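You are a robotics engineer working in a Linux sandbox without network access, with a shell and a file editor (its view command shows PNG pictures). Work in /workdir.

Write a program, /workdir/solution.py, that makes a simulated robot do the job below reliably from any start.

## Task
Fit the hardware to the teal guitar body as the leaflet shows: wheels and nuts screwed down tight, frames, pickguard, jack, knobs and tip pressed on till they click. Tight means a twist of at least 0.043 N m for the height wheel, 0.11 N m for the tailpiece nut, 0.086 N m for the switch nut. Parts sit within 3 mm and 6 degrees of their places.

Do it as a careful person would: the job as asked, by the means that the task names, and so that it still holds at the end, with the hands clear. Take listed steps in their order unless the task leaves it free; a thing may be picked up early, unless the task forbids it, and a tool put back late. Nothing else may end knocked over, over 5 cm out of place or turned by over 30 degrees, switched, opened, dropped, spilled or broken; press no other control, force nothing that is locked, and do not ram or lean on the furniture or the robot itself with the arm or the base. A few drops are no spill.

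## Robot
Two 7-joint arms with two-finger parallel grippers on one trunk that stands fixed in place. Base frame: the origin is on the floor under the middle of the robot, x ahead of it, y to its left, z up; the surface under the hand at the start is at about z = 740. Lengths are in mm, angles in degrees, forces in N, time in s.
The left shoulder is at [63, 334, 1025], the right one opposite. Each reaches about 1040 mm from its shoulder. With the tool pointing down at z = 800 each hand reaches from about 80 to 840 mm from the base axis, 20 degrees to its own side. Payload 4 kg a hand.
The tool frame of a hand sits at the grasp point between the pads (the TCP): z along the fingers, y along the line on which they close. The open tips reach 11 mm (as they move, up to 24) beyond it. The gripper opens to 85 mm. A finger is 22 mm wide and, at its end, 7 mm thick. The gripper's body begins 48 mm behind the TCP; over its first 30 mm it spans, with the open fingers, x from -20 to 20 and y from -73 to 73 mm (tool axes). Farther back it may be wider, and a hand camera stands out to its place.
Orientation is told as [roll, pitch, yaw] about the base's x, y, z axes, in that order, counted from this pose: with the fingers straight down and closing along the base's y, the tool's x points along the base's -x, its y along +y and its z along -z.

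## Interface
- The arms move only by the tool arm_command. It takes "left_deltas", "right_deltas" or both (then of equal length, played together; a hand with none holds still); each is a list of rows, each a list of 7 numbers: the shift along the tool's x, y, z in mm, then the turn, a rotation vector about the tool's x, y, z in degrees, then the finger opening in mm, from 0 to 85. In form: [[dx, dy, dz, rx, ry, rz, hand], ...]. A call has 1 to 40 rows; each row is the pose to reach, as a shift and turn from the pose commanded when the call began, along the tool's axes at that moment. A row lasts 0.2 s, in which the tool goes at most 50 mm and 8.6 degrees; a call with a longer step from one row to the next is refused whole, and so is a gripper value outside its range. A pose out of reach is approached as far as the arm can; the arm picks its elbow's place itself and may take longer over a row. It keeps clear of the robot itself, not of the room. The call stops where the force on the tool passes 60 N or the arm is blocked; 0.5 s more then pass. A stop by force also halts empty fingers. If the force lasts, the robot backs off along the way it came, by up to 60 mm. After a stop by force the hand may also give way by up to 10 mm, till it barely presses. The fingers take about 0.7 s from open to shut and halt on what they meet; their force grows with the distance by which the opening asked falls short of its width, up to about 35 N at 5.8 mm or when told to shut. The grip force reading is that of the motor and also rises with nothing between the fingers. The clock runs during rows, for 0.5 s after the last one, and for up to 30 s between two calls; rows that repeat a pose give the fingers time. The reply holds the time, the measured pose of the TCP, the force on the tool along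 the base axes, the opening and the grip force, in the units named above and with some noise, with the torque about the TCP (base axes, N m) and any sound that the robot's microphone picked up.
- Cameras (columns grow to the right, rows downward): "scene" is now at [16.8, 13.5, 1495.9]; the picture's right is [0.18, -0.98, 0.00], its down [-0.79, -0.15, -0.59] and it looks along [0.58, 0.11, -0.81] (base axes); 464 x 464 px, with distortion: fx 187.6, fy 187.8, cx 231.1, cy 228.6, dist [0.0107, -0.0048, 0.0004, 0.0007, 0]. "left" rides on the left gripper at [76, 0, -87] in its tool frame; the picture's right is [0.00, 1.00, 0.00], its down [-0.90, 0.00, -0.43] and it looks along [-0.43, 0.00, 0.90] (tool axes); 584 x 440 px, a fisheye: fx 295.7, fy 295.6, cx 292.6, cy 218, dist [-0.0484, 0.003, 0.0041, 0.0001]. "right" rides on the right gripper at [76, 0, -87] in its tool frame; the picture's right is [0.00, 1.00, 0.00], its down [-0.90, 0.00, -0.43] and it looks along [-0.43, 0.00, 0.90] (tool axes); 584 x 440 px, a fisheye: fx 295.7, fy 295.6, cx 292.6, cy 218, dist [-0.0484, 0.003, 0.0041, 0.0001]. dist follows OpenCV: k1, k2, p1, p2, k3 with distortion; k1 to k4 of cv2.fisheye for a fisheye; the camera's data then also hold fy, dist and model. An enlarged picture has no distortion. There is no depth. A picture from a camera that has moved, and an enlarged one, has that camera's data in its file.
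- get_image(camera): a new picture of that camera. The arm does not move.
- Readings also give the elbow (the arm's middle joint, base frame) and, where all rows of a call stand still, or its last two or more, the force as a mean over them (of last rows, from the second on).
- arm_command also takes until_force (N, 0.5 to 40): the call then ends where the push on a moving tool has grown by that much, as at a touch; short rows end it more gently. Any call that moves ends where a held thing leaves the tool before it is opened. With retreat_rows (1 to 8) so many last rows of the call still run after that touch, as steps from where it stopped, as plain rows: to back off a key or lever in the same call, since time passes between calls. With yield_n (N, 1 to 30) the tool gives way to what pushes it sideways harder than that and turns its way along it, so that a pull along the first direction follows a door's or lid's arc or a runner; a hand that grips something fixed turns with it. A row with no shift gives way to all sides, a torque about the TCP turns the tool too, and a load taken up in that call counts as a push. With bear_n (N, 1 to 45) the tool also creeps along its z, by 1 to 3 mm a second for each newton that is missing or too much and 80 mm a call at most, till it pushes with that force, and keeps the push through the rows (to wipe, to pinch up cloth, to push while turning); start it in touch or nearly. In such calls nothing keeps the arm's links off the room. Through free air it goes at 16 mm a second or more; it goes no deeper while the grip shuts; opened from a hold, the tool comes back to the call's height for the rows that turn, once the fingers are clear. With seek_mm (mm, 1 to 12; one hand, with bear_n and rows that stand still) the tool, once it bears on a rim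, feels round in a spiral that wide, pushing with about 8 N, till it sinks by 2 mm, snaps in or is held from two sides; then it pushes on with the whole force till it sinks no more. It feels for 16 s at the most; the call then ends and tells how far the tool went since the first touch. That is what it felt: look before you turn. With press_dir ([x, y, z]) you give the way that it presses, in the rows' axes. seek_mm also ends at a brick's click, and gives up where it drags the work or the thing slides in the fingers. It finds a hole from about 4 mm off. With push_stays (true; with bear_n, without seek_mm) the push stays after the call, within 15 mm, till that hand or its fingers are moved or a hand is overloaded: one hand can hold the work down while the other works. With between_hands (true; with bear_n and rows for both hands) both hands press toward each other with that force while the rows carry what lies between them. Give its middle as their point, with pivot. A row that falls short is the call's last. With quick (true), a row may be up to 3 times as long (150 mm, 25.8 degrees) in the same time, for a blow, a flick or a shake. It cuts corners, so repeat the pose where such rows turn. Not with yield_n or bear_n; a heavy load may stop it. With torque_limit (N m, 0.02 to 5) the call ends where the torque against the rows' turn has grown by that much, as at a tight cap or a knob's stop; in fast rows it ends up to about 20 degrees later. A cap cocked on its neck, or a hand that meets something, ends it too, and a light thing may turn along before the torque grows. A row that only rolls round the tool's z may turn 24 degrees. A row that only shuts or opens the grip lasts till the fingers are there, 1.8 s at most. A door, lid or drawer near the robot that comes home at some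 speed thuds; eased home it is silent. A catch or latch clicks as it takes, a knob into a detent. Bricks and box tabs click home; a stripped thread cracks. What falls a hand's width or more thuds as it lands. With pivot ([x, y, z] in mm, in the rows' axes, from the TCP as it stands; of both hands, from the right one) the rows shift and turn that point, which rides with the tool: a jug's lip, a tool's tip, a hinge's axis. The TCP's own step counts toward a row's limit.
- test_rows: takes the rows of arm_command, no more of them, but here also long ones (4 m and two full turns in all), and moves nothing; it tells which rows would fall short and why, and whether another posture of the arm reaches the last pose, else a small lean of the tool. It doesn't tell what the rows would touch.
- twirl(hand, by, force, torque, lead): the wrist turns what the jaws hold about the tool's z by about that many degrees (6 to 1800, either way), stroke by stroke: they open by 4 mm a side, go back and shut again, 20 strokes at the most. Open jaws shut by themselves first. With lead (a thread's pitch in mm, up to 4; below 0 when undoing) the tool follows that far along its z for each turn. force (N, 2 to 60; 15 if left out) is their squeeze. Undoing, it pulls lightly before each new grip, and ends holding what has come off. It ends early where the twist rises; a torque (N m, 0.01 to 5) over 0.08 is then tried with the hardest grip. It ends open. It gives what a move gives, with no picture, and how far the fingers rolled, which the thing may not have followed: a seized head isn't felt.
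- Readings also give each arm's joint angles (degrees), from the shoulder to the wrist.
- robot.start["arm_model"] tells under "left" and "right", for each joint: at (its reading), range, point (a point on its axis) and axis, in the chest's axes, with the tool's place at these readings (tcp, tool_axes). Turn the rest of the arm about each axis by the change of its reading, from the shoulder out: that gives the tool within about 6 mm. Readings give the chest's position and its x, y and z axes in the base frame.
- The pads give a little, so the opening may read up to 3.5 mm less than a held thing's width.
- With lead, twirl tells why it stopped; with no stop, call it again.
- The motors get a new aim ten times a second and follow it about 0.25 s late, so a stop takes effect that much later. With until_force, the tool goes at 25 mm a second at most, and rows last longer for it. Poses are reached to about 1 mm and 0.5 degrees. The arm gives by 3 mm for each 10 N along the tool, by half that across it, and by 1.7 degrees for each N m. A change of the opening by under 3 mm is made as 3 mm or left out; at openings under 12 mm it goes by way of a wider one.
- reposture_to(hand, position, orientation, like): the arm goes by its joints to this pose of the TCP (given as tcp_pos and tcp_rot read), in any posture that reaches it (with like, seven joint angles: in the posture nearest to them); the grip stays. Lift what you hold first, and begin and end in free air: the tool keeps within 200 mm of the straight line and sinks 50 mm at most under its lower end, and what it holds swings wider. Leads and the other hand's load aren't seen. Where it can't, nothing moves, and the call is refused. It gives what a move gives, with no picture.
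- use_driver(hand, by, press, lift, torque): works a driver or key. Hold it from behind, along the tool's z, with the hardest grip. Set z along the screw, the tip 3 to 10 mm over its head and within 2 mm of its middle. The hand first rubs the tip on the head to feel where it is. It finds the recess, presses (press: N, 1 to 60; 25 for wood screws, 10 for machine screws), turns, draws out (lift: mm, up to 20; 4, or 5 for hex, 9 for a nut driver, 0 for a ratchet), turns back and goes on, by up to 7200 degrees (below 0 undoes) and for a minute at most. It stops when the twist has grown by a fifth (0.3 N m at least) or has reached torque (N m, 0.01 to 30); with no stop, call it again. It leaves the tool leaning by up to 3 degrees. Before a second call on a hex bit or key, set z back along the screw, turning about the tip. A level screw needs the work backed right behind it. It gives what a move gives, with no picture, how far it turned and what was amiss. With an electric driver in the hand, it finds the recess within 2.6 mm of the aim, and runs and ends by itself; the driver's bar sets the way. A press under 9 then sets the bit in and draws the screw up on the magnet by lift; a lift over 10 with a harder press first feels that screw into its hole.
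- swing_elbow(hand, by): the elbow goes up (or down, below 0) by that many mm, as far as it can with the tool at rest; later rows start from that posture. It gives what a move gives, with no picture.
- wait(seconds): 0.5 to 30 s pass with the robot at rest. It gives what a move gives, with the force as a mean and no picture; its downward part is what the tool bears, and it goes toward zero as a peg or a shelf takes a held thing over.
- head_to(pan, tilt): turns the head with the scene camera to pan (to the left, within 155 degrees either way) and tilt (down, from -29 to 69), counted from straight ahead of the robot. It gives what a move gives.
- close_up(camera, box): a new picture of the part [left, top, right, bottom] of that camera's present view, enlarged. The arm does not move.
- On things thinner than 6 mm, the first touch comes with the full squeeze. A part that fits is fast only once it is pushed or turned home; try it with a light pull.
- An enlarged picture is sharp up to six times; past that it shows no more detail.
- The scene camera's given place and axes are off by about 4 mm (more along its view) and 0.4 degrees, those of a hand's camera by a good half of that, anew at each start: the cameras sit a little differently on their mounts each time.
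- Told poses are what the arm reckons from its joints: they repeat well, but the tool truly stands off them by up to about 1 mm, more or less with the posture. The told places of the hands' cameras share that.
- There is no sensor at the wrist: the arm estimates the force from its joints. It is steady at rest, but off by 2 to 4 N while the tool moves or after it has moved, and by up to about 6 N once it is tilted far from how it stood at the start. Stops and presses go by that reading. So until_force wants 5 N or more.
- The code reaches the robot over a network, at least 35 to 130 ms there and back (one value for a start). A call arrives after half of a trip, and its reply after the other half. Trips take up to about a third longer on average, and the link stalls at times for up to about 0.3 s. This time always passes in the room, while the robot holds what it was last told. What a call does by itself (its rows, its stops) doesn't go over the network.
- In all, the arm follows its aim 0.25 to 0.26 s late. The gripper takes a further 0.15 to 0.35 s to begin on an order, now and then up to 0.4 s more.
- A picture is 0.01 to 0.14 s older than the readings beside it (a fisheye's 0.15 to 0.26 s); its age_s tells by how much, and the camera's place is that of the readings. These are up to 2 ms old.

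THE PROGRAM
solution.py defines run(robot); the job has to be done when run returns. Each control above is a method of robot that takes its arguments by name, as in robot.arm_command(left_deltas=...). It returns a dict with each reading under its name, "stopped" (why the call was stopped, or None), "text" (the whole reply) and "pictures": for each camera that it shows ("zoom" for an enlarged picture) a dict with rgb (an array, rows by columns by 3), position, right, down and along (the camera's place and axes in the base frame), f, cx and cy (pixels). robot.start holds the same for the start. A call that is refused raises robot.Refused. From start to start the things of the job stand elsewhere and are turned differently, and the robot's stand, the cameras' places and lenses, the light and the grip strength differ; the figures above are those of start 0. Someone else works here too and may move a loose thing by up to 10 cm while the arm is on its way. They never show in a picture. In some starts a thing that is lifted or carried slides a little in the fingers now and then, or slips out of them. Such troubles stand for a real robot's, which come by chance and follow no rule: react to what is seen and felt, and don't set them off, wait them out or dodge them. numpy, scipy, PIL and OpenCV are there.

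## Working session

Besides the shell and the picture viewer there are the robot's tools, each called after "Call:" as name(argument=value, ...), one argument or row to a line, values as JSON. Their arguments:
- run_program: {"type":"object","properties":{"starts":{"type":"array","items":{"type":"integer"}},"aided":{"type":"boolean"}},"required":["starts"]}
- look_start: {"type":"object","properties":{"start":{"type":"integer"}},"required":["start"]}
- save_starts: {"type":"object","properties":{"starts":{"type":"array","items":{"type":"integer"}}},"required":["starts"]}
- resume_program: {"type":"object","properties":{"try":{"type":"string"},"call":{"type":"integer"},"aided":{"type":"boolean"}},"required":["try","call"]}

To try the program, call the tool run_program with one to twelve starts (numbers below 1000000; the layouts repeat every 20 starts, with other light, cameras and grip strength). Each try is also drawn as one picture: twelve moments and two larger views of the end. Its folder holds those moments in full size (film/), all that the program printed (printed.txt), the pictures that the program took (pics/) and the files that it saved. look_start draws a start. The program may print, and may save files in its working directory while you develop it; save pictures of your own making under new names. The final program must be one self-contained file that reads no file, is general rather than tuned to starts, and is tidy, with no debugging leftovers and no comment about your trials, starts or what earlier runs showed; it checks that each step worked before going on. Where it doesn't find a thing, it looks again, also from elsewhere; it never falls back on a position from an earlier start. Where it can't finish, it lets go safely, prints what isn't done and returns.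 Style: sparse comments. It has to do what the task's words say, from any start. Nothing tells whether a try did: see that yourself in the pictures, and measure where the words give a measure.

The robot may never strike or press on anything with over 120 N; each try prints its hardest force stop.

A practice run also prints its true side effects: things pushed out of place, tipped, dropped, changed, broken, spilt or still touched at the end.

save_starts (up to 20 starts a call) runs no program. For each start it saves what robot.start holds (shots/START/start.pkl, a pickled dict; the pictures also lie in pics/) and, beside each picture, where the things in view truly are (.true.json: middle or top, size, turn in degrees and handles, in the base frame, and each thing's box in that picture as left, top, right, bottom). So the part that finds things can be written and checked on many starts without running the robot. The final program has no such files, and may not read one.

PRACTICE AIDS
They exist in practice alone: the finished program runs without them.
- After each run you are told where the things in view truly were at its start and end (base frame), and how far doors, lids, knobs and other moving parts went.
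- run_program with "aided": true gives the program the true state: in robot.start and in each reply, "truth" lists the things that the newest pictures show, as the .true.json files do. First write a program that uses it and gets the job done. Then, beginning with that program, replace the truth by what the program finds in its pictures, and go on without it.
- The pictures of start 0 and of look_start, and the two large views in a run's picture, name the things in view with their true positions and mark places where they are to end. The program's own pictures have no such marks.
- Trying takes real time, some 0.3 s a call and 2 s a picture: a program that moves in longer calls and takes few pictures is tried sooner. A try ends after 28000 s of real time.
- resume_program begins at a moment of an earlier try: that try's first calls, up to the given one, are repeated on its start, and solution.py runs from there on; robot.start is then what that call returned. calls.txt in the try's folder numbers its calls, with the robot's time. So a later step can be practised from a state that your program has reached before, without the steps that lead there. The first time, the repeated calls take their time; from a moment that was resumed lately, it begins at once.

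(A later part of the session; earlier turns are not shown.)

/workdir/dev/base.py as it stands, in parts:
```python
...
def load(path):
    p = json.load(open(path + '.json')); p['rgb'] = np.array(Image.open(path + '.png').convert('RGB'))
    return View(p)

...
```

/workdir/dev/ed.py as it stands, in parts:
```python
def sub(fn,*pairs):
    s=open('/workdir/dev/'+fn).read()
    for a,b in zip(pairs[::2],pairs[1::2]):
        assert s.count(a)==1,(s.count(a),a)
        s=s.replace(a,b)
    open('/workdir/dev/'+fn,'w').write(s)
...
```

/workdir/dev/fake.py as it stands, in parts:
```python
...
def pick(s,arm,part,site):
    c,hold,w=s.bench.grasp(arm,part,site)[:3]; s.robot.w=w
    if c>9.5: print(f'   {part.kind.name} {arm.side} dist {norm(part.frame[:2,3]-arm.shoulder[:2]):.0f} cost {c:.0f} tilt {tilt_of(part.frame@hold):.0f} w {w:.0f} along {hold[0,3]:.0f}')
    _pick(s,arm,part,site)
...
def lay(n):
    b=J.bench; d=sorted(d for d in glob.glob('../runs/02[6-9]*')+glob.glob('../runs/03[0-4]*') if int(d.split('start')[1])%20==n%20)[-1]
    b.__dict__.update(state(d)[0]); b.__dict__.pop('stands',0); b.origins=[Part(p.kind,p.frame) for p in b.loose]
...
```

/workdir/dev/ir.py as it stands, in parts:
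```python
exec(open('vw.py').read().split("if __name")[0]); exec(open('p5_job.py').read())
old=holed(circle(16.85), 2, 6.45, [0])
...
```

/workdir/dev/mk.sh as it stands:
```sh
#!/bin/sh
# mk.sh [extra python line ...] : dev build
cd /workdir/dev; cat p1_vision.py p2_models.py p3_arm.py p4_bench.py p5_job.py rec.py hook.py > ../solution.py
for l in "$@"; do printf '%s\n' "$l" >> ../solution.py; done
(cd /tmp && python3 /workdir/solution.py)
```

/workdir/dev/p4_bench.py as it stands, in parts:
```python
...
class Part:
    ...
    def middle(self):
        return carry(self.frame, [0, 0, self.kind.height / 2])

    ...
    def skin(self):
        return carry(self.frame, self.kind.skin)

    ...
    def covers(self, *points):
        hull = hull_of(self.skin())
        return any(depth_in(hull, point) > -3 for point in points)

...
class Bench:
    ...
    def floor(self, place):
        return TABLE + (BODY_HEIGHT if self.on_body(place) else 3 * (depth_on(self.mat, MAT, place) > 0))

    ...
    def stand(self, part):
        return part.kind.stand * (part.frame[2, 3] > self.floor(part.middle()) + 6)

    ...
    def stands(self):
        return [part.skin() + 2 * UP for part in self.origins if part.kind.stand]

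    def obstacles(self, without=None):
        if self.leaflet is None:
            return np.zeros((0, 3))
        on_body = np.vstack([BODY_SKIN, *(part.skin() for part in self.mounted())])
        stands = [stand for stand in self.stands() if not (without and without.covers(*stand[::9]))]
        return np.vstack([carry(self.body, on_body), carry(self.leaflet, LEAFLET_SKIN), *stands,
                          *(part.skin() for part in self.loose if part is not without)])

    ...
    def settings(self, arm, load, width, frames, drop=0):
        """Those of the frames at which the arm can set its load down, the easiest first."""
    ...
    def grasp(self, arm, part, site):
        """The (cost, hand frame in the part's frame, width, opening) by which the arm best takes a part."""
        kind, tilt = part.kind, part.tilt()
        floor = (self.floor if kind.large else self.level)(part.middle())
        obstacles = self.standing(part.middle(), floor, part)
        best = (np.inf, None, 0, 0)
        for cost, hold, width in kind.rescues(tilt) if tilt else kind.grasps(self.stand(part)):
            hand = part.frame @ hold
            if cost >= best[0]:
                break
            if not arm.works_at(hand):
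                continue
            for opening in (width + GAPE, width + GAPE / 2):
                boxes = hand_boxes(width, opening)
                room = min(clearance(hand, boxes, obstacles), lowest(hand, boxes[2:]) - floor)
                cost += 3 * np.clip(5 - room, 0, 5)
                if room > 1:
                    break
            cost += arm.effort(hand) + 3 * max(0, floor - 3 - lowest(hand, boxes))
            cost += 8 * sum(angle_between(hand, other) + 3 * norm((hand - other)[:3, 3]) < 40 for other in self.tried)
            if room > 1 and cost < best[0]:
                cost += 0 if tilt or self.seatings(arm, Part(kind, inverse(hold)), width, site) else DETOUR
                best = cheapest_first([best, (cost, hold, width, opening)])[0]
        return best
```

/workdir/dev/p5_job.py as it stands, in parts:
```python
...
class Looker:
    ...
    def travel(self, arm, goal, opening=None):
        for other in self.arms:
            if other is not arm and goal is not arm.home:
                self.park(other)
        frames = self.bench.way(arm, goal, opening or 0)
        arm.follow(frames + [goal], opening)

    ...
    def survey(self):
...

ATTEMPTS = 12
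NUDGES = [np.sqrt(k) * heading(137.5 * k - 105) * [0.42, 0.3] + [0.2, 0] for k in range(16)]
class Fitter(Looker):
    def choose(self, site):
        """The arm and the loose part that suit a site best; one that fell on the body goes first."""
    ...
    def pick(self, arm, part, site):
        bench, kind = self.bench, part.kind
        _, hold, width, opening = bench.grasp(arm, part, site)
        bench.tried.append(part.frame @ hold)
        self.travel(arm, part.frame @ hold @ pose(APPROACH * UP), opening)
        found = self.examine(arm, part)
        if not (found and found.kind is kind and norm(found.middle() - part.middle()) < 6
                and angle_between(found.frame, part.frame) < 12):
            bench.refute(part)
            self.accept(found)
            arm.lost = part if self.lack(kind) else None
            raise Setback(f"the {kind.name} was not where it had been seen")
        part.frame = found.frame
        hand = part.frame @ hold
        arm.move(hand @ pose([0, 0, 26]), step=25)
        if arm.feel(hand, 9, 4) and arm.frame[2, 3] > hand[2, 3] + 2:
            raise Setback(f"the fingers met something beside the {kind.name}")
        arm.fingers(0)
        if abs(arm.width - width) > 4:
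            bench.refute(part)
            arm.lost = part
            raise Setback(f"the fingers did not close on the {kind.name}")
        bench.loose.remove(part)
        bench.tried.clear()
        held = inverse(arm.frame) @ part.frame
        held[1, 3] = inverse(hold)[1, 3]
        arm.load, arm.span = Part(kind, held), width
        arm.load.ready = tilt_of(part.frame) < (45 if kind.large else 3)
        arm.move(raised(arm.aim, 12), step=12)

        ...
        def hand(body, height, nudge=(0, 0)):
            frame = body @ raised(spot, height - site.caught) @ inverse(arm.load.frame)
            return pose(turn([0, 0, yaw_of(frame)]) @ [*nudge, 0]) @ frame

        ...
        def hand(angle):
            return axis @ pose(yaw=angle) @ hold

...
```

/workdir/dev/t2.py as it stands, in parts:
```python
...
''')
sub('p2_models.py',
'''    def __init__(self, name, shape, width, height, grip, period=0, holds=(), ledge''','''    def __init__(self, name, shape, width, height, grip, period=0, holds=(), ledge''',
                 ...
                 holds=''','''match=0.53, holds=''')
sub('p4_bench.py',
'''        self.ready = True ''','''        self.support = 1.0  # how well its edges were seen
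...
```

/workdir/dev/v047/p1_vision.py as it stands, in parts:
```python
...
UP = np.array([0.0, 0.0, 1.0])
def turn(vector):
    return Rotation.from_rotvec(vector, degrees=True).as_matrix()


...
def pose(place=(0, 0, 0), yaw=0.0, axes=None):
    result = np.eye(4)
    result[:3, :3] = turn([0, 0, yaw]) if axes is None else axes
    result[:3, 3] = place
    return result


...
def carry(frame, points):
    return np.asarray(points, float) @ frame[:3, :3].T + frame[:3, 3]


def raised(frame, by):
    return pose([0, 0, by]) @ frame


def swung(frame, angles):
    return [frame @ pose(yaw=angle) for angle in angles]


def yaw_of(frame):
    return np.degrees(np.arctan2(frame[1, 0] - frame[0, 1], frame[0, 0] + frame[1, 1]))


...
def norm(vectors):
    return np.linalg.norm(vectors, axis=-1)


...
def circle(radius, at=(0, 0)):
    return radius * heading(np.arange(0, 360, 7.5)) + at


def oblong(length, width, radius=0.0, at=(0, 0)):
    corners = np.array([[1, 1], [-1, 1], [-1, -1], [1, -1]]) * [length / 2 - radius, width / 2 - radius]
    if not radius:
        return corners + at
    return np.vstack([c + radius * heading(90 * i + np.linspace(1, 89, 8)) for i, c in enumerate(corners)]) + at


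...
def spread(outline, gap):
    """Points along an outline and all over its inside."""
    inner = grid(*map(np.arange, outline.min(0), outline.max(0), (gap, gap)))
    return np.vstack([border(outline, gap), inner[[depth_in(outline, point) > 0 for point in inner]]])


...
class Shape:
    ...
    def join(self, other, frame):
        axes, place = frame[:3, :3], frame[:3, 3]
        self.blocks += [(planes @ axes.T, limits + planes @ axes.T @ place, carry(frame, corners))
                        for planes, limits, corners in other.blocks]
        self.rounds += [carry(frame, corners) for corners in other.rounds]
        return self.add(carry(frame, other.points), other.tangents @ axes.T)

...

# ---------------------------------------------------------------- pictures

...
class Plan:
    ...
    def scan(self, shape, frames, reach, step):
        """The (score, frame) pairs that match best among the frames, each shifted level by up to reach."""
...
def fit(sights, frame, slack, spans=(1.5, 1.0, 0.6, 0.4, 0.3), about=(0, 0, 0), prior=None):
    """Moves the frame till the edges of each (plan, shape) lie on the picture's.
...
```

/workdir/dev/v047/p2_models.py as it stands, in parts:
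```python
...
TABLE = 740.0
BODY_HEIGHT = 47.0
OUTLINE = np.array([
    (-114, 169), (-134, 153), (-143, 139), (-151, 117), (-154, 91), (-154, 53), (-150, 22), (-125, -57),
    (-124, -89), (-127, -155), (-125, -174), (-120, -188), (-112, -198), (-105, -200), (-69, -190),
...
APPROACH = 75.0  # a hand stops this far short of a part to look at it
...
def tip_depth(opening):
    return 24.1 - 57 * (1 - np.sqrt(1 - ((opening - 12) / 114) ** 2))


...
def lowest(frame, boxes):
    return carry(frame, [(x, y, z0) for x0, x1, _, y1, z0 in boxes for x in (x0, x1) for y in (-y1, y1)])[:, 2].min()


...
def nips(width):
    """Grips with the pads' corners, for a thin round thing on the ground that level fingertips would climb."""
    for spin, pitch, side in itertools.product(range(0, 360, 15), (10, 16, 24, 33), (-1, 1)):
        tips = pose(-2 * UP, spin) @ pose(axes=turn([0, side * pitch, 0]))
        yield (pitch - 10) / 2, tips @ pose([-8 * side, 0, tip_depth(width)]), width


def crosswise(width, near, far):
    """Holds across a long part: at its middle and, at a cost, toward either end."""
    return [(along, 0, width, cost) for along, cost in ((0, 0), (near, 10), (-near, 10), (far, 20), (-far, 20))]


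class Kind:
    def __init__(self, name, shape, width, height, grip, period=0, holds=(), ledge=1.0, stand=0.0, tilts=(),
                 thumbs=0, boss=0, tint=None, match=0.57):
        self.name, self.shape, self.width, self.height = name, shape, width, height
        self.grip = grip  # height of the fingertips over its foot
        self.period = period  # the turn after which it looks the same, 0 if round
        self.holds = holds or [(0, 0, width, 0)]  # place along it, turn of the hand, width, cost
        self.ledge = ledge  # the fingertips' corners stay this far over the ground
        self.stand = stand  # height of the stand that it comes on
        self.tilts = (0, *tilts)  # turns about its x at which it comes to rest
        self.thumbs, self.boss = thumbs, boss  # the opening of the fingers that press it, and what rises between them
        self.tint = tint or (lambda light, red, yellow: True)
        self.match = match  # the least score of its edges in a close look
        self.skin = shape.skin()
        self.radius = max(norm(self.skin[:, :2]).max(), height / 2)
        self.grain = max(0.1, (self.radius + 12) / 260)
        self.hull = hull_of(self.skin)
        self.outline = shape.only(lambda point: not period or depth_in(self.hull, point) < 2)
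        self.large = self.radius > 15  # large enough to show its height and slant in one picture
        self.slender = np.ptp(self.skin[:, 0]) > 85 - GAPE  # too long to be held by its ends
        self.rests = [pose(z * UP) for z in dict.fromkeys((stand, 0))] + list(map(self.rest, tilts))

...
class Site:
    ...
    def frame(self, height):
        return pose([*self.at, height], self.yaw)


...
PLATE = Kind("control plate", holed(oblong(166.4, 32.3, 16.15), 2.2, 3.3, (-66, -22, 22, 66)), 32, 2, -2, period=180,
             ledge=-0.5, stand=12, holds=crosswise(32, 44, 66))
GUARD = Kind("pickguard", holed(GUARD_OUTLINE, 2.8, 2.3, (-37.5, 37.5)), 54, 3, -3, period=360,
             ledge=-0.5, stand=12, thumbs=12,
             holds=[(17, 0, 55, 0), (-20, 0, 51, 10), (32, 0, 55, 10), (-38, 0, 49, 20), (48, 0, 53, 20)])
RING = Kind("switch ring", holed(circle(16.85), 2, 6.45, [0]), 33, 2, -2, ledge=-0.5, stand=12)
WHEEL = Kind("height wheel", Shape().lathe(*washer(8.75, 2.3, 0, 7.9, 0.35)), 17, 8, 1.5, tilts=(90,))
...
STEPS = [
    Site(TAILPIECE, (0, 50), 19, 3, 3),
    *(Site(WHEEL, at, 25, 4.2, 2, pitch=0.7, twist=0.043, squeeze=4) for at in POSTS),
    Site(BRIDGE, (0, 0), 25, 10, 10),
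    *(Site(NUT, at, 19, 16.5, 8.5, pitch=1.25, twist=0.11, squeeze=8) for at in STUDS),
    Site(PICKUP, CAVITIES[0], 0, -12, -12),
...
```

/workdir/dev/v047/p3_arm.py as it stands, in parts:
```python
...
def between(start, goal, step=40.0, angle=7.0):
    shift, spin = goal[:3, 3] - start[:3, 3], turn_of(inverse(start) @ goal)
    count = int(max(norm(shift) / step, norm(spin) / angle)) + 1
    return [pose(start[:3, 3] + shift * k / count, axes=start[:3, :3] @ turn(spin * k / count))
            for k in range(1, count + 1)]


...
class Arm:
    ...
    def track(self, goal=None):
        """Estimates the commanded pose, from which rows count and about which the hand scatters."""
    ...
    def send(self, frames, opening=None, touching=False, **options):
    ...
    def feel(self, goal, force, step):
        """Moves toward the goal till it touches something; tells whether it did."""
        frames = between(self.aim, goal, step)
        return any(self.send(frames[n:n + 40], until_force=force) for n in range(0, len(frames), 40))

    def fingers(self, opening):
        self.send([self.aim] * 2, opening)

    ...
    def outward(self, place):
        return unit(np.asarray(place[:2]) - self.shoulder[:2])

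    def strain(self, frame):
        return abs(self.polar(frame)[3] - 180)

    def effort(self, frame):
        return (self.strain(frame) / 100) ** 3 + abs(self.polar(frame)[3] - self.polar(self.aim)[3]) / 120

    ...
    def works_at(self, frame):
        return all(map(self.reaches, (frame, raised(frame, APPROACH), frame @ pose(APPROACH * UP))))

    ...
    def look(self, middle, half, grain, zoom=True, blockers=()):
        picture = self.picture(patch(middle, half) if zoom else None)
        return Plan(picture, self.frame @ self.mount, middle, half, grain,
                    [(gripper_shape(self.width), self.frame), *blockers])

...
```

```bash
cd /workdir/dev; cat > /tmp/e.py <<'EOF'
from ed import *
sub('p2_models.py','''def crosswise(width, near, far):
    """Holds across a long part: at its middle and, at a cost, toward either end."""
    return [(along, 0, width, cost) for along, cost in ((0, 0), (near, 10), (-near, 10), (far, 20), (-far, 20))]
''','''def crosswise(width, *places):
    """Holds across a long part: at its middle and, at a cost, toward either end."""
    return [(0, 0, width, 0)] + [(side * along, 0, width, 20 * n / len(places))
                                 for n, along in enumerate(places, 1) for side in (1, -1)]
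''',
'ledge=1.0, stand=0.0, tilts=(),','ledge=1.0, rack=(), tilts=(),',
'''        self.stand = stand  # height of the stand that it comes on
''','''        self.rack = [(*point, 0) for outline in rack for point in spread(outline, 4)]  # top of the stand it comes on
        self.stand = STAND_HEIGHT * bool(rack)
''',
'dict.fromkeys((stand, 0))]','dict.fromkeys((self.stand, 0))]',
'BODY_HEIGHT = 47.0\n','BODY_HEIGHT = 47.0\nSTAND_HEIGHT = 12.0\n',
'''ledge=-0.5, stand=12, holds=crosswise(32, 44, 66))''','''ledge=-0.5, holds=crosswise(32, 22, 44, 66),
             rack=[oblong(80, 10), oblong(10, 40, 0, (-45, 0)), oblong(10, 40, 0, (45, 0))])''',
'ledge=-0.5, stand=12, thumbs=12,','ledge=-0.5, rack=[oblong(60, 44)], thumbs=12,',
'ledge=-0.5, stand=12)','ledge=-0.5, rack=[circle(11)])')
sub('p4_bench.py','''        return [part.skin() + 2 * UP for part in self.origins if part.kind.stand]''','''        return [carry(part.frame, part.kind.rack) for part in self.origins if part.kind.stand]''',
'''        stands = [stand for stand in self.stands() if not (without and without.covers(*stand[::9]))]
''','','LEAFLET_SKIN), *stands,','LEAFLET_SKIN), *self.stands(),',
'''            cost += arm.effort(hand) + 3 * max(0, floor - 3 - lowest(hand, boxes))
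''','''            ground = max(self.floor(carry(hand, [0, side * (width / 2 + 7), -tip_depth(width)])) for side in (-1, 1))
            cost += 40 * (ground > carry(part.frame, [hold[0, 3], 0, kind.height])[2] - 1 and not tilt)
            cost += arm.effort(hand) + 3 * max(0, floor - 3 - lowest(hand, boxes))
''')
EOF
PYTHONPATH=. python3 /tmp/e.py; sed -n 36,38p p1_vision.py; sed -n 114,128p p1_vision.py
cat > x10.py <<'EOF'
def MAIN(job):
    job.survey(); b=job.bench
    n=int(np.argmin([norm(np.subtract(job.robot.start['right_tcp_pos'],p)) for p in TCPS])); ring=n<5
    site=STEPS[17 if ring else 12]; kind=site.kind; W=kind.width
    arm,part=job.choose(site); job.pick(arm,part,site)
    RNG=np.random.default_rng(int(job.robot.start['pictures']['scene']['rgb'].sum()))
    bounds,spots=b.bounds()
    spot=max(spots,key=lambda s:min(bounds.query(s)[0],100)-abs(norm(s-arm.shoulder[:2])-520)/10-100*(b.floor(s)>741))
    fr=max(b.settings(arm,arm.load,arm.span,swung(pose([*spot,b.floor(spot)]),range(0,360,15)),drop=12)[:12],key=lambda f:bounds.query(carry(f,kind.skin)[:,:2])[0].min())
    job.lay(arm,fr); part=b.loose[-1]
    if ring: V=[(0,0,1,'soft'),(0,0,3,'soft')]+[(*v,m) for v in ((10,8,2),(10,8,4.5),(5,8,3),(20,9,4)) for m in ('full','soft')]
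    else: V=[(*v,m) for v in ((0,0,.5),(0,0,3),(6,9,1),(6,9,3),(15,9,2)) for m in ('full','soft')]
    V=[V[i] for k in range(3) for i in RNG.permutation(len(V))]; out=open('res.txt','w',buffering=1)
    for pitch,off,depth,mode in V:
        if time.time()-T0>1000: break
        dy=RNG.uniform(-20,20)
        def hd():
            o=arm.outward(part.middle()); yaws=[np.degrees(np.arctan2(o[1],o[0]))+180+dy] if ring else [yaw_of(part.frame),yaw_of(part.frame)+180]
            c=[pose(part.frame[:3,3],yaw)@pose(axes=turn([0,s*pitch,0]))@pose([-s*off,0,tip_depth(W)]) for s in (1,-1) for yaw in yaws]
            return min(c,key=lambda h:-100*arm.works_at(h)+(h[:2,2]@o)+arm.strain(h)/10*(not ring))
        job.travel(arm,hd()@pose(APPROACH*UP),W+12)
        plan=arm.look(part.middle(),kind.radius+40,.25 if ring else .4); sc,fr=plan.scan(kind.shape,swung(part.frame,[0] if ring else np.arange(-12,13)),30,.8)[0]
        if sc<.5: print('lost'); return
        mv=norm(fr[:3,3]-part.frame[:3,3]); part.frame=fit([(plan,kind.shape)],fr,[3,3,0,0,0,3*(not ring)])[0]; hand=hd()
        arm.send(between(arm.aim,raised(hand,10),25)+between(raised(hand,10),raised(hand,-depth),3))
        z0,f0=arm.frame[2,3]-hand[2,3],arm.force[2]
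        arm.send([raised(hand,-depth)]*2,[W+4,W-1.7] if mode=='soft' else 0,touching=True)
        z1,f1,w1=arm.frame[2,3]-hand[2,3],arm.force[2],arm.width
        arm.send(between(arm.aim,raised(hand,8),5)); w2=arm.width; arm.track()
        if w2>25 and mode=='soft': arm.fingers(0)
        w3=arm.width
        if w3>25: arm.send(between(arm.aim,raised(hand,1),5))
        arm.fingers(W+12)
        print(f"{kind.name[-4:]} p{pitch} o{off} d{depth} {mode} mv{mv:.0f} z{z0:.1f}>{z1:.1f} F{f0:.0f}>{f1:.0f} w{w1:.1f},{w2:.1f} {int(w3>25)}",file=out)
        arm.send(between(arm.aim,raised(hand,40),20))
EOF
python3 - <<'EOF' >> x10.py
import pickle
print('TCPS=',[list(map(float,pickle.load(open(f'/workdir/shots/{n}/start.pkl','rb'))['right_tcp_pos'])) for n in range(20)])
EOF
tail -1 x10.py | cut -c1-300; timeout 500 python3 fake.py 0 3 2>&1 | tail -20
```

```text
def carry(frame, points):
    return np.asarray(points, float) @ frame[:3, :3].T + frame[:3, 3]

def grid(xs, ys):
    return np.array([(x, y) for x in xs for y in ys], float)


def border(outline, gap):
    sides = zip(outline, np.roll(outline, -1, 0))
    return np.vstack([np.linspace(a, b, int(norm(b - a) / gap) + 1, False) for a, b in sides])


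def spread(outline, gap):
    """Points along an outline and all over its inside."""
    inner = grid(*map(np.arange, outline.min(0), outline.max(0), (gap, gap)))
    return np.vstack([border(outline, gap), inner[[depth_in(outline, point) > 0 for point in inner]]])


TCPS= [[373.0, -50.1, 1029.3], [455.2, -66.0, 1021.7], [375.9, 18.9, 1011.6], [447.6, -104.2, 1065.1], [448.3, -99.6, 1064.7], [452.9, -81.9, 1032.8], [522.4, -151.3, 1015.4], [534.5, -93.4, 1011.2], [526.6, -135.5, 1019.8], [375.6, -22.8, 1053.7], [533.1, -105.8, 1005.9], [373.2, -45.6, 1082.4], [3
   pickguard right dist 777 cost 25 tilt 24 w 55 along 9
   jack right dist 583 cost 16 tilt 0 w 16 along 0
     lay tilt 0 moved 293 z 740
0 20 sim 911 cpu 20
   height wheel left dist 250 cost 10 tilt 9 w 17 along 3
   knob left dist 235 cost 12 tilt 12 w 19 along 4
   switch tip right dist 199 cost 15 tilt 15 w 11 along 5
3 20 sim 924 cpu 11
```

```bash
cd /workdir/dev; ./mk.sh "$(cat x10.py)"
```

```text
(no output)
```

Call:
run_program(
  starts=[180,181,182,184,185,186,187],
  aided=true,
)

```text
start 180: the program ran to its end; ended at 512 s after 392 calls; force stops 0; side effects: none; picture: runs/048_start180/film.png
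truly, at the start (base frame, mm): cream pickup middle [462.0, -229.0, 753.0], turned -96.0 degrees; black pickup middle [444.0, -316.0, 753.0], turned -84.0 degrees; guitar bridge middle [613.0, 358.0, 747.0], turned -91.0 degrees; tailpiece middle [621.0, 493.0, 748.0], turned 108.0 degrees; control plate middle [723.0, 450.0, 753.0], turned -79.0 degrees; switch ring middle [721.0, -400.0, 753.0], turned -97.0 degrees; pickup frame middle [642.0, -227.0, 744.0], turned -104.0 degrees; pickup frame middle [647.0, -310.0, 744.0], turned -99.0 degrees; height wheel middle [505.0, 376.0, 744.0], turned 58.0 degrees; tailpiece nut middle [435.0, 623.0, 747.0], turned -80.0 degrees; height wheel middle [765.0, 323.0, 744.0], turned 90.0 degrees; tailpiece nut middle [576.0, 557.0, 747.0], turned -78.0 degrees; gold dome knob middle [441.0, 389.0, 749.0], turned 102.0 degrees; gold dome knob middle [491.0, 487.0, 749.0], turned 94.0 degrees; gold dome knob middle [527.0, 561.0, 749.0], turned 73.0 degrees; gold dome knob middle [541.0, 327.0, 749.0], turned 147.0 degrees
truly, at the end (base frame, mm): cream pickup middle [462.0, -229.0, 753.0], turned -96.0 degrees; black pickup middle [444.0, -316.0, 753.0], turned -84.0 degrees; guitar bridge middle [613.0, 358.0, 747.0], turned -91.0 degrees; tailpiece middle [621.0, 493.0, 748.0], turned 108.0 degrees; control plate middle [547.0, 448.0, 741.0], turned -12.0 degrees; switch ring middle [721.0, -400.0, 753.0], turned -97.0 degrees; pickup frame middle [642.0, -227.0, 744.0], turned -104.0 degrees; pickup frame middle [647.0, -310.0, 744.0], turned -99.0 degrees; height wheel middle [505.0, 376.0, 744.0], turned 58.0 degrees; tailpiece nut middle [435.0, 623.0, 747.0], turned -80.0 degrees; height wheel middle [765.0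, 323.0, 744.0], turned 90.0 degrees; tailpiece nut middle [576.0, 557.0, 747.0], turned -78.0 degrees; gold dome knob middle [441.0, 389.0, 749.0], turned 102.0 degrees; gold dome knob middle [491.0, 487.0, 749.0], turned 94.0 degrees; gold dome knob middle [527.0, 561.0, 749.0], turned 73.0 degrees; gold dome knob middle [541.0, 327.0, 749.0], turned 147.0 degrees

start 181: the program ran to its end; ended at 505 s after 394 calls; force stops 0; side effects: none; picture: runs/048_start181/film.png
truly, at the start (base frame, mm): cream pickup middle [383.0, -162.0, 753.0], turned 17.0 degrees; black pickup middle [422.0, -289.0, 753.0], turned 85.0 degrees; guitar bridge middle [397.0, 530.0, 747.0], turned 119.0 degrees; tailpiece middle [569.0, 462.0, 748.0], turned -4.0 degrees; control plate middle [641.0, 501.0, 753.0], turned -105.0 degrees; switch ring middle [765.0, -245.0, 753.0], turned -127.0 degrees; pickup frame middle [858.0, -148.0, 744.0], turned -109.0 degrees; pickup frame middle [553.0, -182.0, 744.0], turned -117.0 degrees; height wheel middle [384.0, 383.0, 744.0], turned -93.0 degrees; tailpiece nut middle [449.0, 612.0, 747.0], turned 21.0 degrees; height wheel middle [525.0, 458.0, 744.0], turned 136.0 degrees; tailpiece nut middle [446.0, 417.0, 747.0], turned -5.0 degrees; gold dome knob middle [352.0, 143.0, 749.0], turned 48.0 degrees; gold dome knob middle [738.0, 539.0, 749.0], turned -1.0 degrees; gold dome knob middle [508.0, 373.0, 749.0], turned -39.0 degrees; gold dome knob middle [496.0, 530.0, 749.0], turned -70.0 degrees
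truly, at the end (base frame, mm): cream pickup middle [383.0, -162.0, 753.0], turned 17.0 degrees; black pickup middle [422.0, -289.0, 753.0], turned 85.0 degrees; guitar bridge middle [397.0, 530.0, 747.0], turned 119.0 degrees; tailpiece middle [569.0, 462.0, 748.0], turned -4.0 degrees; control plate middle [691.0, 425.0, 743.0], turned -87.0 degrees; pickup frame middle [858.0, -148.0, 744.0], turned -109.0 degrees; pickup frame middle [553.0, -182.0, 744.0], turned -117.0 degrees; height wheel middle [384.0, 383.0, 744.0], turned -93.0 degrees; tailpiece nut middle [449.0, 612.0, 747.0], turned 21.0 degrees; height wheel middle [525.0, 458.0, 744.0], turned 136.0 degrees; tailpiece nut middle [446.0, 417.0, 747.0], turned -5.0 degrees; gold dome knob middle [352.0, 143.0, 749.0], turned 48.0 degrees; gold dome knob middle [738.0, 539.0, 749.0], turned -1.0 degrees; gold dome knob middle [508.0, 373.0, 749.0], turned -39.0 degrees; gold dome knob middle [496.0, 530.0, 749.0], turned -70.0 degrees; switch nut middle [460.0, -182.0, 744.0], turned 152.0 degrees

start 182: the program ran to its end; ended at 498 s after 386 calls; force stops 0; side effects: none; picture: runs/048_start182/film.png
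truly, at the start (base frame, mm): cream pickup middle [394.0, -153.0, 753.0], turned 103.0 degrees; black pickup middle [314.0, -163.0, 753.0], turned 163.0 degrees; guitar bridge middle [428.0, 664.0, 747.0], turned 69.0 degrees; tailpiece middle [454.0, 434.0, 748.0], turned -89.0 degrees; control plate middle [624.0, 504.0, 753.0], turned -79.0 degrees; switch ring middle [652.0, -287.0, 753.0], turned -58.0 degrees; pickup frame middle [542.0, -153.0, 744.0], turned 168.0 degrees; pickup frame middle [502.0, -285.0, 744.0], turned -168.0 degrees; height wheel middle [389.0, 532.0, 744.0], turned 175.0 degrees; tailpiece nut middle [827.0, 480.0, 747.0], turned -49.0 degrees; height wheel middle [332.0, 559.0, 744.0], turned -41.0 degrees; tailpiece nut middle [343.0, 494.0, 747.0], turned -35.0 degrees; gold dome knob middle [557.0, 632.0, 749.0], turned 133.0 degrees; gold dome knob middle [307.0, 333.0, 749.0], turned -11.0 degrees; gold dome knob middle [423.0, 479.0, 749.0], turned 112.0 degrees; gold dome knob middle [485.0, 593.0, 749.0], turned 31.0 degrees
truly, at the end (base frame, mm): cream pickup middle [394.0, -153.0, 753.0], turned 103.0 degrees; black pickup middle [314.0, -163.0, 753.0], turned 163.0 degrees; guitar bridge middle [428.0, 664.0, 747.0], turned 69.0 degrees; tailpiece middle [454.0, 434.0, 748.0], turned -89.0 degrees; control plate middle [523.0, 520.0, 741.0], turned 146.0 degrees; switch ring middle [652.0, -287.0, 753.0], turned -58.0 degrees; pickup frame middle [542.0, -153.0, 744.0], turned 168.0 degrees; pickup frame middle [502.0, -285.0, 744.0], turned -168.0 degrees; height wheel middle [389.0, 532.0, 744.0], turned 175.0 degrees; tailpiece nut middle [827.0, 480.0, 747.0], turned -49.0 degrees; height wheel middle [332.0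, 559.0, 744.0], turned -41.0 degrees; tailpiece nut middle [343.0, 494.0, 747.0], turned -35.0 degrees; gold dome knob middle [557.0, 632.0, 749.0], turned 133.0 degrees; gold dome knob middle [307.0, 333.0, 749.0], turned -11.0 degrees; gold dome knob middle [423.0, 479.0, 749.0], turned 112.0 degrees; gold dome knob middle [485.0, 593.0, 749.0], turned 31.0 degrees

start 184: the program ran to its end; ended at 506 s after 378 calls; force stops 0; side effects: none; picture: runs/048_start184/film.png
truly, at the start (base frame, mm): cream pickup middle [534.0, -241.0, 753.0], turned -105.0 degrees; black pickup middle [352.0, -306.0, 753.0], turned -90.0 degrees; guitar bridge middle [756.0, 437.0, 747.0], turned -98.0 degrees; tailpiece middle [513.0, 571.0, 748.0], turned 143.0 degrees; control plate middle [616.0, 451.0, 753.0], turned -92.0 degrees; switch ring middle [667.0, -320.0, 753.0], turned -68.0 degrees; pickup frame middle [399.0, -214.0, 744.0], turned 123.0 degrees; pickup frame middle [821.0, -224.0, 744.0], turned -73.0 degrees; height wheel middle [717.0, 386.0, 744.0], turned -73.0 degrees; tailpiece nut middle [347.0, 629.0, 747.0], turned 163.0 degrees; height wheel middle [541.0, 425.0, 744.0], turned -157.0 degrees; tailpiece nut middle [519.0, 487.0, 747.0], turned 101.0 degrees; gold dome knob middle [395.0, 487.0, 749.0], turned 138.0 degrees; gold dome knob middle [422.0, 578.0, 749.0], turned -155.0 degrees; gold dome knob middle [458.0, 404.0, 749.0], turned 133.0 degrees; gold dome knob middle [367.0, 440.0, 749.0], turned 96.0 degrees
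truly, at the end (base frame, mm): cream pickup middle [534.0, -241.0, 753.0], turned -104.0 degrees; black pickup middle [352.0, -306.0, 753.0], turned -90.0 degrees; guitar bridge middle [756.0, 437.0, 747.0], turned -98.0 degrees; tailpiece middle [513.0, 571.0, 748.0], turned 143.0 degrees; control plate middle [616.0, 451.0, 753.0], turned -92.0 degrees; switch ring middle [508.0, -170.0, 741.0], turned -51.0 degrees; pickup frame middle [399.0, -214.0, 744.0], turned 123.0 degrees; pickup frame middle [821.0, -224.0, 744.0], turned -73.0 degrees; height wheel middle [717.0, 386.0, 744.0], turned -73.0 degrees; tailpiece nut middle [347.0, 629.0, 747.0], turned 163.0 degrees; height wheel middle [541.0, 425.0, 744.0], turned -157.0 degrees; tailpiece nut middle [519.0, 487.0, 747.0], turned 101.0 degrees; gold dome knob middle [395.0, 487.0, 749.0], turned 138.0 degrees; gold dome knob middle [422.0, 578.0, 749.0], turned -155.0 degrees; gold dome knob middle [458.0, 404.0, 749.0], turned 133.0 degrees; gold dome knob middle [367.0, 440.0, 749.0], turned 96.0 degrees

start 185: the program ran to its end; ended at 522 s after 404 calls; force stops 0; side effects: none; picture: runs/048_start185/film.png
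truly, at the start (base frame, mm): cream pickup middle [522.0, -189.0, 753.0], turned -27.0 degrees; black pickup middle [378.0, -188.0, 753.0], turned 128.0 degrees; guitar bridge middle [399.0, 473.0, 747.0], turned 173.0 degrees; tailpiece middle [441.0, 637.0, 748.0], turned 73.0 degrees; control plate middle [577.0, 449.0, 753.0], turned -92.0 degrees; switch ring middle [675.0, -329.0, 753.0], turned -81.0 degrees; pickup frame middle [748.0, -274.0, 744.0], turned -15.0 degrees; pickup frame middle [505.0, -315.0, 744.0], turned 100.0 degrees; height wheel middle [456.0, 579.0, 744.0], turned -81.0 degrees; tailpiece nut middle [745.0, 527.0, 747.0], turned -82.0 degrees; height wheel middle [637.0, 392.0, 744.0], turned 98.0 degrees; tailpiece nut middle [455.0, 423.0, 747.0], turned 141.0 degrees; gold dome knob middle [706.0, 328.0, 749.0], turned 173.0 degrees; gold dome knob middle [507.0, 507.0, 749.0], turned 55.0 degrees; gold dome knob middle [464.0, 511.0, 749.0], turned -89.0 degrees; gold dome knob middle [351.0, 479.0, 749.0], turned 44.0 degrees
truly, at the end (base frame, mm): cream pickup middle [522.0, -189.0, 753.0], turned -27.0 degrees; black pickup middle [378.0, -188.0, 753.0], turned 128.0 degrees; guitar bridge middle [399.0, 473.0, 747.0], turned 173.0 degrees; tailpiece middle [441.0, 637.0, 748.0], turned 73.0 degrees; control plate middle [577.0, 449.0, 753.0], turned -92.0 degrees; switch ring middle [705.0, -198.0, 741.0], turned -49.0 degrees; pickup frame middle [748.0, -274.0, 744.0], turned -15.0 degrees; pickup frame middle [505.0, -315.0, 744.0], turned 100.0 degrees; height wheel middle [456.0, 579.0, 744.0], turned -81.0 degrees; tailpiece nut middle [745.0, 527.0, 747.0], turned -82.0 degrees; height wheel middle [637.0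, 392.0, 744.0], turned 98.0 degrees; tailpiece nut middle [455.0, 423.0, 747.0], turned 141.0 degrees; gold dome knob middle [706.0, 328.0, 749.0], turned 173.0 degrees; gold dome knob middle [507.0, 507.0, 749.0], turned 55.0 degrees; gold dome knob middle [464.0, 511.0, 749.0], turned -89.0 degrees; gold dome knob middle [351.0, 479.0, 749.0], turned 44.0 degrees

start 186: the program ran to its end; ended at 487 s after 375 calls; force stops 0; side effects: none; picture: runs/048_start186/film.png
truly, at the start (base frame, mm): cream pickup middle [460.0, -331.0, 753.0], turned -85.0 degrees; black pickup middle [467.0, -446.0, 753.0], turned -86.0 degrees; guitar bridge middle [653.0, 434.0, 747.0], turned -150.0 degrees; tailpiece middle [556.0, 353.0, 748.0], turned 63.0 degrees; control plate middle [723.0, 296.0, 753.0], turned -90.0 degrees; switch ring middle [708.0, -491.0, 753.0], turned -111.0 degrees; pickup frame middle [636.0, -342.0, 744.0], turned -32.0 degrees; pickup frame middle [612.0, -464.0, 744.0], turned -155.0 degrees; height wheel middle [534.0, 235.0, 744.0], turned -16.0 degrees; tailpiece nut middle [429.0, 513.0, 747.0], turned -76.0 degrees; height wheel middle [788.0, 229.0, 744.0], turned -175.0 degrees; tailpiece nut middle [418.0, 361.0, 747.0], turned 172.0 degrees; gold dome knob middle [646.0, 258.0, 749.0], turned 43.0 degrees; gold dome knob middle [526.0, 438.0, 749.0], turned -3.0 degrees; gold dome knob middle [464.0, 292.0, 749.0], turned -54.0 degrees; gold dome knob middle [424.0, 408.0, 749.0], turned 15.0 degrees
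truly, at the end (base frame, mm): cream pickup middle [460.0, -331.0, 753.0], turned -85.0 degrees; black pickup middle [467.0, -446.0, 753.0], turned -86.0 degrees; guitar bridge middle [653.0, 434.0, 747.0], turned -150.0 degrees; tailpiece middle [556.0, 353.0, 748.0], turned 63.0 degrees; control plate middle [723.0, 296.0, 753.0], turned -90.0 degrees; switch ring middle [665.0, -433.0, 741.0], turned -103.0 degrees; pickup frame middle [636.0, -342.0, 744.0], turned -32.0 degrees; pickup frame middle [612.0, -464.0, 744.0], turned -155.0 degrees; height wheel middle [534.0, 235.0, 744.0], turned -16.0 degrees; tailpiece nut middle [429.0, 513.0, 747.0], turned -76.0 degrees; height wheel middle [788.0, 229.0, 744.0], turned -175.0 degrees; tailpiece nut middle [418.0, 361.0, 747.0], turned 172.0 degrees; gold dome knob middle [646.0, 258.0, 749.0], turned 43.0 degrees; gold dome knob middle [526.0, 438.0, 749.0], turned -3.0 degrees; gold dome knob middle [464.0, 292.0, 749.0], turned -54.0 degrees; gold dome knob middle [424.0, 408.0, 749.0], turned 15.0 degrees

start 187: the program ran to its end; ended at 510 s after 393 calls; force stops 0; side effects: none; picture: runs/048_start187/film.png
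truly, at the start (base frame, mm): cream pickup middle [543.0, -269.0, 753.0], turned -90.0 degrees; black pickup middle [418.0, -351.0, 753.0], turned -173.0 degrees; guitar bridge middle [637.0, 395.0, 747.0], turned -57.0 degrees; tailpiece middle [647.0, 494.0, 748.0], turned -16.0 degrees; control plate middle [748.0, 387.0, 753.0], turned -102.0 degrees; switch ring middle [719.0, -421.0, 753.0], turned -76.0 degrees; pickup frame middle [849.0, -384.0, 744.0], turned 13.0 degrees; pickup frame middle [574.0, -404.0, 744.0], turned 94.0 degrees; height wheel middle [436.0, 310.0, 744.0], turned 50.0 degrees; tailpiece nut middle [505.0, 466.0, 747.0], turned 33.0 degrees; height wheel middle [511.0, 510.0, 744.0], turned -153.0 degrees; tailpiece nut middle [573.0, 503.0, 747.0], turned -166.0 degrees; gold dome knob middle [479.0, 382.0, 749.0], turned -29.0 degrees; gold dome knob middle [403.0, 259.0, 749.0], turned 60.0 degrees; gold dome knob middle [661.0, 296.0, 749.0], turned -88.0 degrees; gold dome knob middle [557.0, 315.0, 749.0], turned -134.0 degrees
truly, at the end (base frame, mm): cream pickup middle [543.0, -269.0, 753.0], turned -90.0 degrees; black pickup middle [418.0, -351.0, 753.0], turned -173.0 degrees; guitar bridge middle [637.0, 395.0, 747.0], turned -57.0 degrees; tailpiece middle [647.0, 494.0, 748.0], turned -16.0 degrees; control plate middle [557.0, 422.0, 741.0], turned -77.0 degrees; switch ring middle [719.0, -421.0, 753.0], turned -76.0 degrees; pickup frame middle [849.0, -384.0, 744.0], turned 13.0 degrees; pickup frame middle [574.0, -404.0, 744.0], turned 94.0 degrees; height wheel middle [436.0, 310.0, 744.0], turned 50.0 degrees; tailpiece nut middle [505.0, 466.0, 747.0], turned 33.0 degrees; height wheel middle [511.0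, 510.0, 744.0], turned -153.0 degrees; tailpiece nut middle [573.0, 503.0, 747.0], turned -166.0 degrees; gold dome knob middle [479.0, 382.0, 749.0], turned -29.0 degrees; gold dome knob middle [403.0, 259.0, 749.0], turned 60.0 degrees; gold dome knob middle [661.0, 296.0, 749.0], turned -88.0 degrees; gold dome knob middle [557.0, 315.0, 749.0], turned -134.0 degrees
```

```bash
cd /workdir/runs; cat > /workdir/dev/rs.py <<'EOF'
import glob,collections,sys
R=collections.defaultdict(list)
for d in sorted(glob.glob(f'/workdir/runs/{sys.argv[1]}*')):
    S=collections.defaultdict(str)
    for l in open(d+'/res.txt'):
        w=l.split(); S[' '.join(w[:5])]+=w[-1]
    for k,v in S.items(): R[k].append(v)
for k in sorted(R): print(k.ljust(26),*R[k])
EOF
python3 /workdir/dev/rs.py 048; sort 048_start185/res.txt | awk 'NR%3!=0'
```

```text
late p0 o0 d0.5 full       100 111 011 101
late p0 o0 d0.5 soft       111 111 111 011
late p0 o0 d3 full         111 111 111 111
late p0 o0 d3 soft         111 111 111 111
late p15 o9 d2 full        111 111 111 111
late p15 o9 d2 soft        111 111 111 111
late p6 o9 d1 full         111 111 111 111
late p6 o9 d1 soft         111 111 111 111
late p6 o9 d3 full         111 111 111 111
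late p6 o9 d3 soft         111 111 111 111
ring p0 o0 d1 soft         000 000 000
ring p0 o0 d3 soft         000 000 000
ring p10 o8 d2 full        010 000 011
ring p10 o8 d2 soft        110 110 110
ring p10 o8 d4.5 full      110 001 100
ring p10 o8 d4.5 soft      110 100 100
ring p20 o9 d4 full        001 111 100
ring p20 o9 d4 soft        000 000 000
ring p5 o8 d3 full         111 011 010
ring p5 o8 d3 soft         100 000 000
ring p0 o0 d1 soft mv1 z-1.0>1.8 F0>3 w32.3,32.3 0
ring p0 o0 d1 soft mv8 z-0.7>1.5 F1>4 w31.7,31.7 0
ring p0 o0 d3 soft mv0 z-1.7>1.4 F2>7 w32.3,31.2 0
ring p0 o0 d3 soft mv1 z-1.7>0.6 F2>6 w32.3,31.2 0
ring p10 o8 d2 full mv1 z-1.0>2.4 F2>7 w0.0,0.0 0
ring p10 o8 d2 full mv1 z-1.3>2.7 F2>7 w0.0,0.0 0
ring p10 o8 d2 soft mv1 z-1.1>0.5 F2>4 w32.8,32.8 1
ring p10 o8 d2 soft mv2 z-1.0>0.5 F3>7 w32.8,33.2 1
ring p10 o8 d4.5 full mv0 z-1.4>3.2 F5>5 w23.1,0.0 0
ring p10 o8 d4.5 full mv3 z-1.1>1.3 F6>8 w0.0,0.0 0
ring p10 o8 d4.5 soft mv1 z-1.0>0.4 F6>8 w32.8,32.8 1
ring p10 o8 d4.5 soft mv1 z-1.3>0.7 F5>11 w32.8,22.0 0
ring p20 o9 d4 full mv1 z-1.0>0.6 F6>13 w32.8,32.8 1
ring p20 o9 d4 full mv1 z-1.0>0.7 F5>14 w32.8,32.8 1
ring p20 o9 d4 soft mv0 z-0.6>0.5 F5>11 w33.7,33.7 0
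ring p20 o9 d4 soft mv1 z-0.8>0.7 F6>11 w33.2,31.2 0
ring p5 o8 d3 full mv1 z-1.1>0.6 F3>7 w32.8,32.8 1
ring p5 o8 d3 full mv1 z-1.1>0.7 F2>5 w32.8,32.8 1
ring p5 o8 d3 soft mv2 z-1.0>1.4 F2>7 w31.7,31.2 0
ring p5 o8 d3 soft mv2 z-1.1>0.1 F4>6 w33.7,33.7 0
```

```bash
cd /workdir/dev; cat > /tmp/e.py <<'EOF'
from ed import *
sub('p2_models.py','''(10, 16, 24, 33), (-1, 1)):
        tips = pose(-2 * UP, spin)''','''(6, 12, 20, 30), (-1, 1)):
        tips = pose(-0.5 * UP, spin)''','yield (pitch - 10) / 2,','yield (pitch - 6) / 2,')
sub('p5_job.py','''        if arm.feel(hand, 9, 4) and arm.frame[2, 3] > hand[2, 3] + 2:
''','''        grounded = bool(kind.stand) and abs(part.frame[2, 3] - TABLE - kind.stand) > 2  # the tips must bear down
        if arm.feel(raised(hand, -2.5 * grounded), 9, 4) and arm.frame[2, 3] > hand[2, 3] + 2:
''','ATTEMPTS = 12','ATTEMPTS = 15')
EOF
PYTHONPATH=. python3 /tmp/e.py; awk 'length>120{print FILENAME": "FNR": "length}' p[1-5]*.py; sed -n 1,16p p1_vision.py; sed -n 328,403p p1_vision.py
```

```text
p4_bench.py: 173: 121
"""Fits the hardware to the teal guitar body, step by step as the leaflet shows."""
import functools
import itertools
import re

import cv2
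import numpy as np
from scipy.spatial import ConvexHull, KDTree
from scipy.spatial.transform import Rotation

# ---------------------------------------------------------------- geometry

FLIP = np.diag([-1.0, 1.0, -1.0])
UP = np.array([0.0, 0.0, 1.0])


    def scan(self, shape, frames, reach, step):
        """The (score, frame) pairs that match best among the frames, each shifted level by up to reach."""
        stride = max(1, round(step / self.grain))
        count = int(np.ceil(reach / self.grain / stride))
        pad = count * stride
        maps = self.edge_maps(stride, pad)
        totals = np.zeros((len(frames), 2 * count + 1, 2 * count + 1), np.float32)
        heights = np.full(len(frames), self.z)
        for n, frame in enumerate(frames):
            points, tangents = self.edges(shape, frame)
            if len(points) >= 12:
                cells, normals = self.normals(frame, points, tangents)
                ways = np.round(np.arctan2(normals[:, 1], normals[:, 0]) * 8 / np.pi).astype(int) % 8
                for way, (i, j) in zip(ways.tolist(), cells.round().astype(int).tolist()):
                    totals[n] += maps[way, i:i + 2 * pad + 1:stride, j:j + 2 * pad + 1:stride]
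                totals[n] /= len(points) + 3
                heights[n] = carry(frame, points)[:, 2].mean()
        best, found = totals.max(0), []
        peaks = np.argwhere(best >= cv2.dilate(best, np.ones((7, 7), np.uint8)))
        for i, j in peaks[np.argsort(-best[tuple(peaks.T)])[:8]]:
            n = totals[:, i, j].argmax()
            scale = stride * self.grain * (self.eye[2] - heights[n]) / (self.eye[2] - self.z)
            found.append((float(best[i, j]), pose([(i - count) * scale, (j - count) * scale, 0]) @ frames[n]))
        return found

    def nearest_edges(self, cells, normals, span):
        span = max(span / self.grain, 2.0)
        offsets = np.arange(-np.ceil(span) - 1, np.ceil(span) + 1.1, 0.5)
        across = 0
        for aside in (-1.5, 0, 1.5):
            line = (cells + aside * normals[:, ::-1] * [1, -1])[:, None] + offsets[:, None] * normals[:, None]
            across = across + sum(self.sample(self.slopes[k], line) * normals[:, k, None, None] for k in (0, 1)) / 3
        strength = norm(across)
        before, here, after = strength[:, :-2], strength[:, 1:-1], strength[:, 2:]
        clear = here ** 2 / (here ** 2 + 0.02 ** 2)
        merit = clear * here ** 0.3 * (here > before) * (here >= after) * np.exp(-(offsets[1:-1] / span) ** 2)
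        pick = (np.arange(len(cells)), merit.argmax(1))
        bend = np.minimum(before[pick] - 2 * here[pick] + after[pick], -1e-9)
        found = offsets[1:-1][pick[1]] + np.clip(0.25 * (before[pick] - after[pick]) / bend, -0.5, 0.5)
        return found * self.grain, clear[pick] * (merit[pick] > 0)


def fit(sights, frame, slack, spans=(1.5, 1.0, 0.6, 0.4, 0.3), about=(0, 0, 0), prior=None):
    """Moves the frame till the edges of each (plan, shape) lie on the picture's.

    Gives the frame and its support: the share of edges that are met, for each way that they face.
    """
    pivot, unpivot = pose(about), pose(-np.array(about, float))
    prior = frame if prior is None else prior
    stiffness = np.diag(1 / np.maximum(slack, 1e-4) ** 2)
    edges = [(plan, *plan.edges(shape, frame)) for plan, shape in sights]
    edges = [edge for edge in edges if len(edge[1])]
    if sum(len(edge[1]) for edge in edges) < 10:
        return frame, np.zeros(1)
    for span in spans:
        found = []
        for plan, points, tangents in edges:
            cells, normals = plan.normals(frame, points, tangents)
            gap, weight = plan.nearest_edges(cells, normals, span)
            rate = np.stack([((plan.cell(carry(frame, points + 0.1 * axis)) - cells) * normals).sum(1)
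                             for axis in np.eye(3)], 1) * 10 * plan.grain
            outward = normals * np.sign((normals * (cells - cells.mean(0))).sum(1))[:, None]
            found.append((np.hstack([rate, np.radians(np.cross(points - about, rate))]), outward, gap, weight))
        rows, outward, gaps, weights = map(np.concatenate, zip(*found))
        strayed = unpivot @ inverse(prior) @ frame @ pivot
        strayed = np.r_[strayed[:3, 3], turn_of(strayed)]
        change = np.zeros(6)
        scale = max(0.4 * span, 0.6 * edges[0][0].grain)
        for _ in range(5):
            trust = weights / (1 + ((gaps - rows @ change) / scale) ** 2) ** 2 / 0.4 ** 2
            change = np.linalg.solve(rows.T * trust @ rows + stiffness, rows.T @ (trust * gaps) - stiffness @ strayed)
        frame = frame @ pivot @ pose(change[:3], axes=turn(change[3:])) @ unpivot
    facing = (outward @ heading(np.arange(0, 360, 15)).T).clip(0) ** 4
    return frame, weights * (abs(gaps - rows @ change) < 2 * scale) @ facing / (facing.sum(0) + 1)
```

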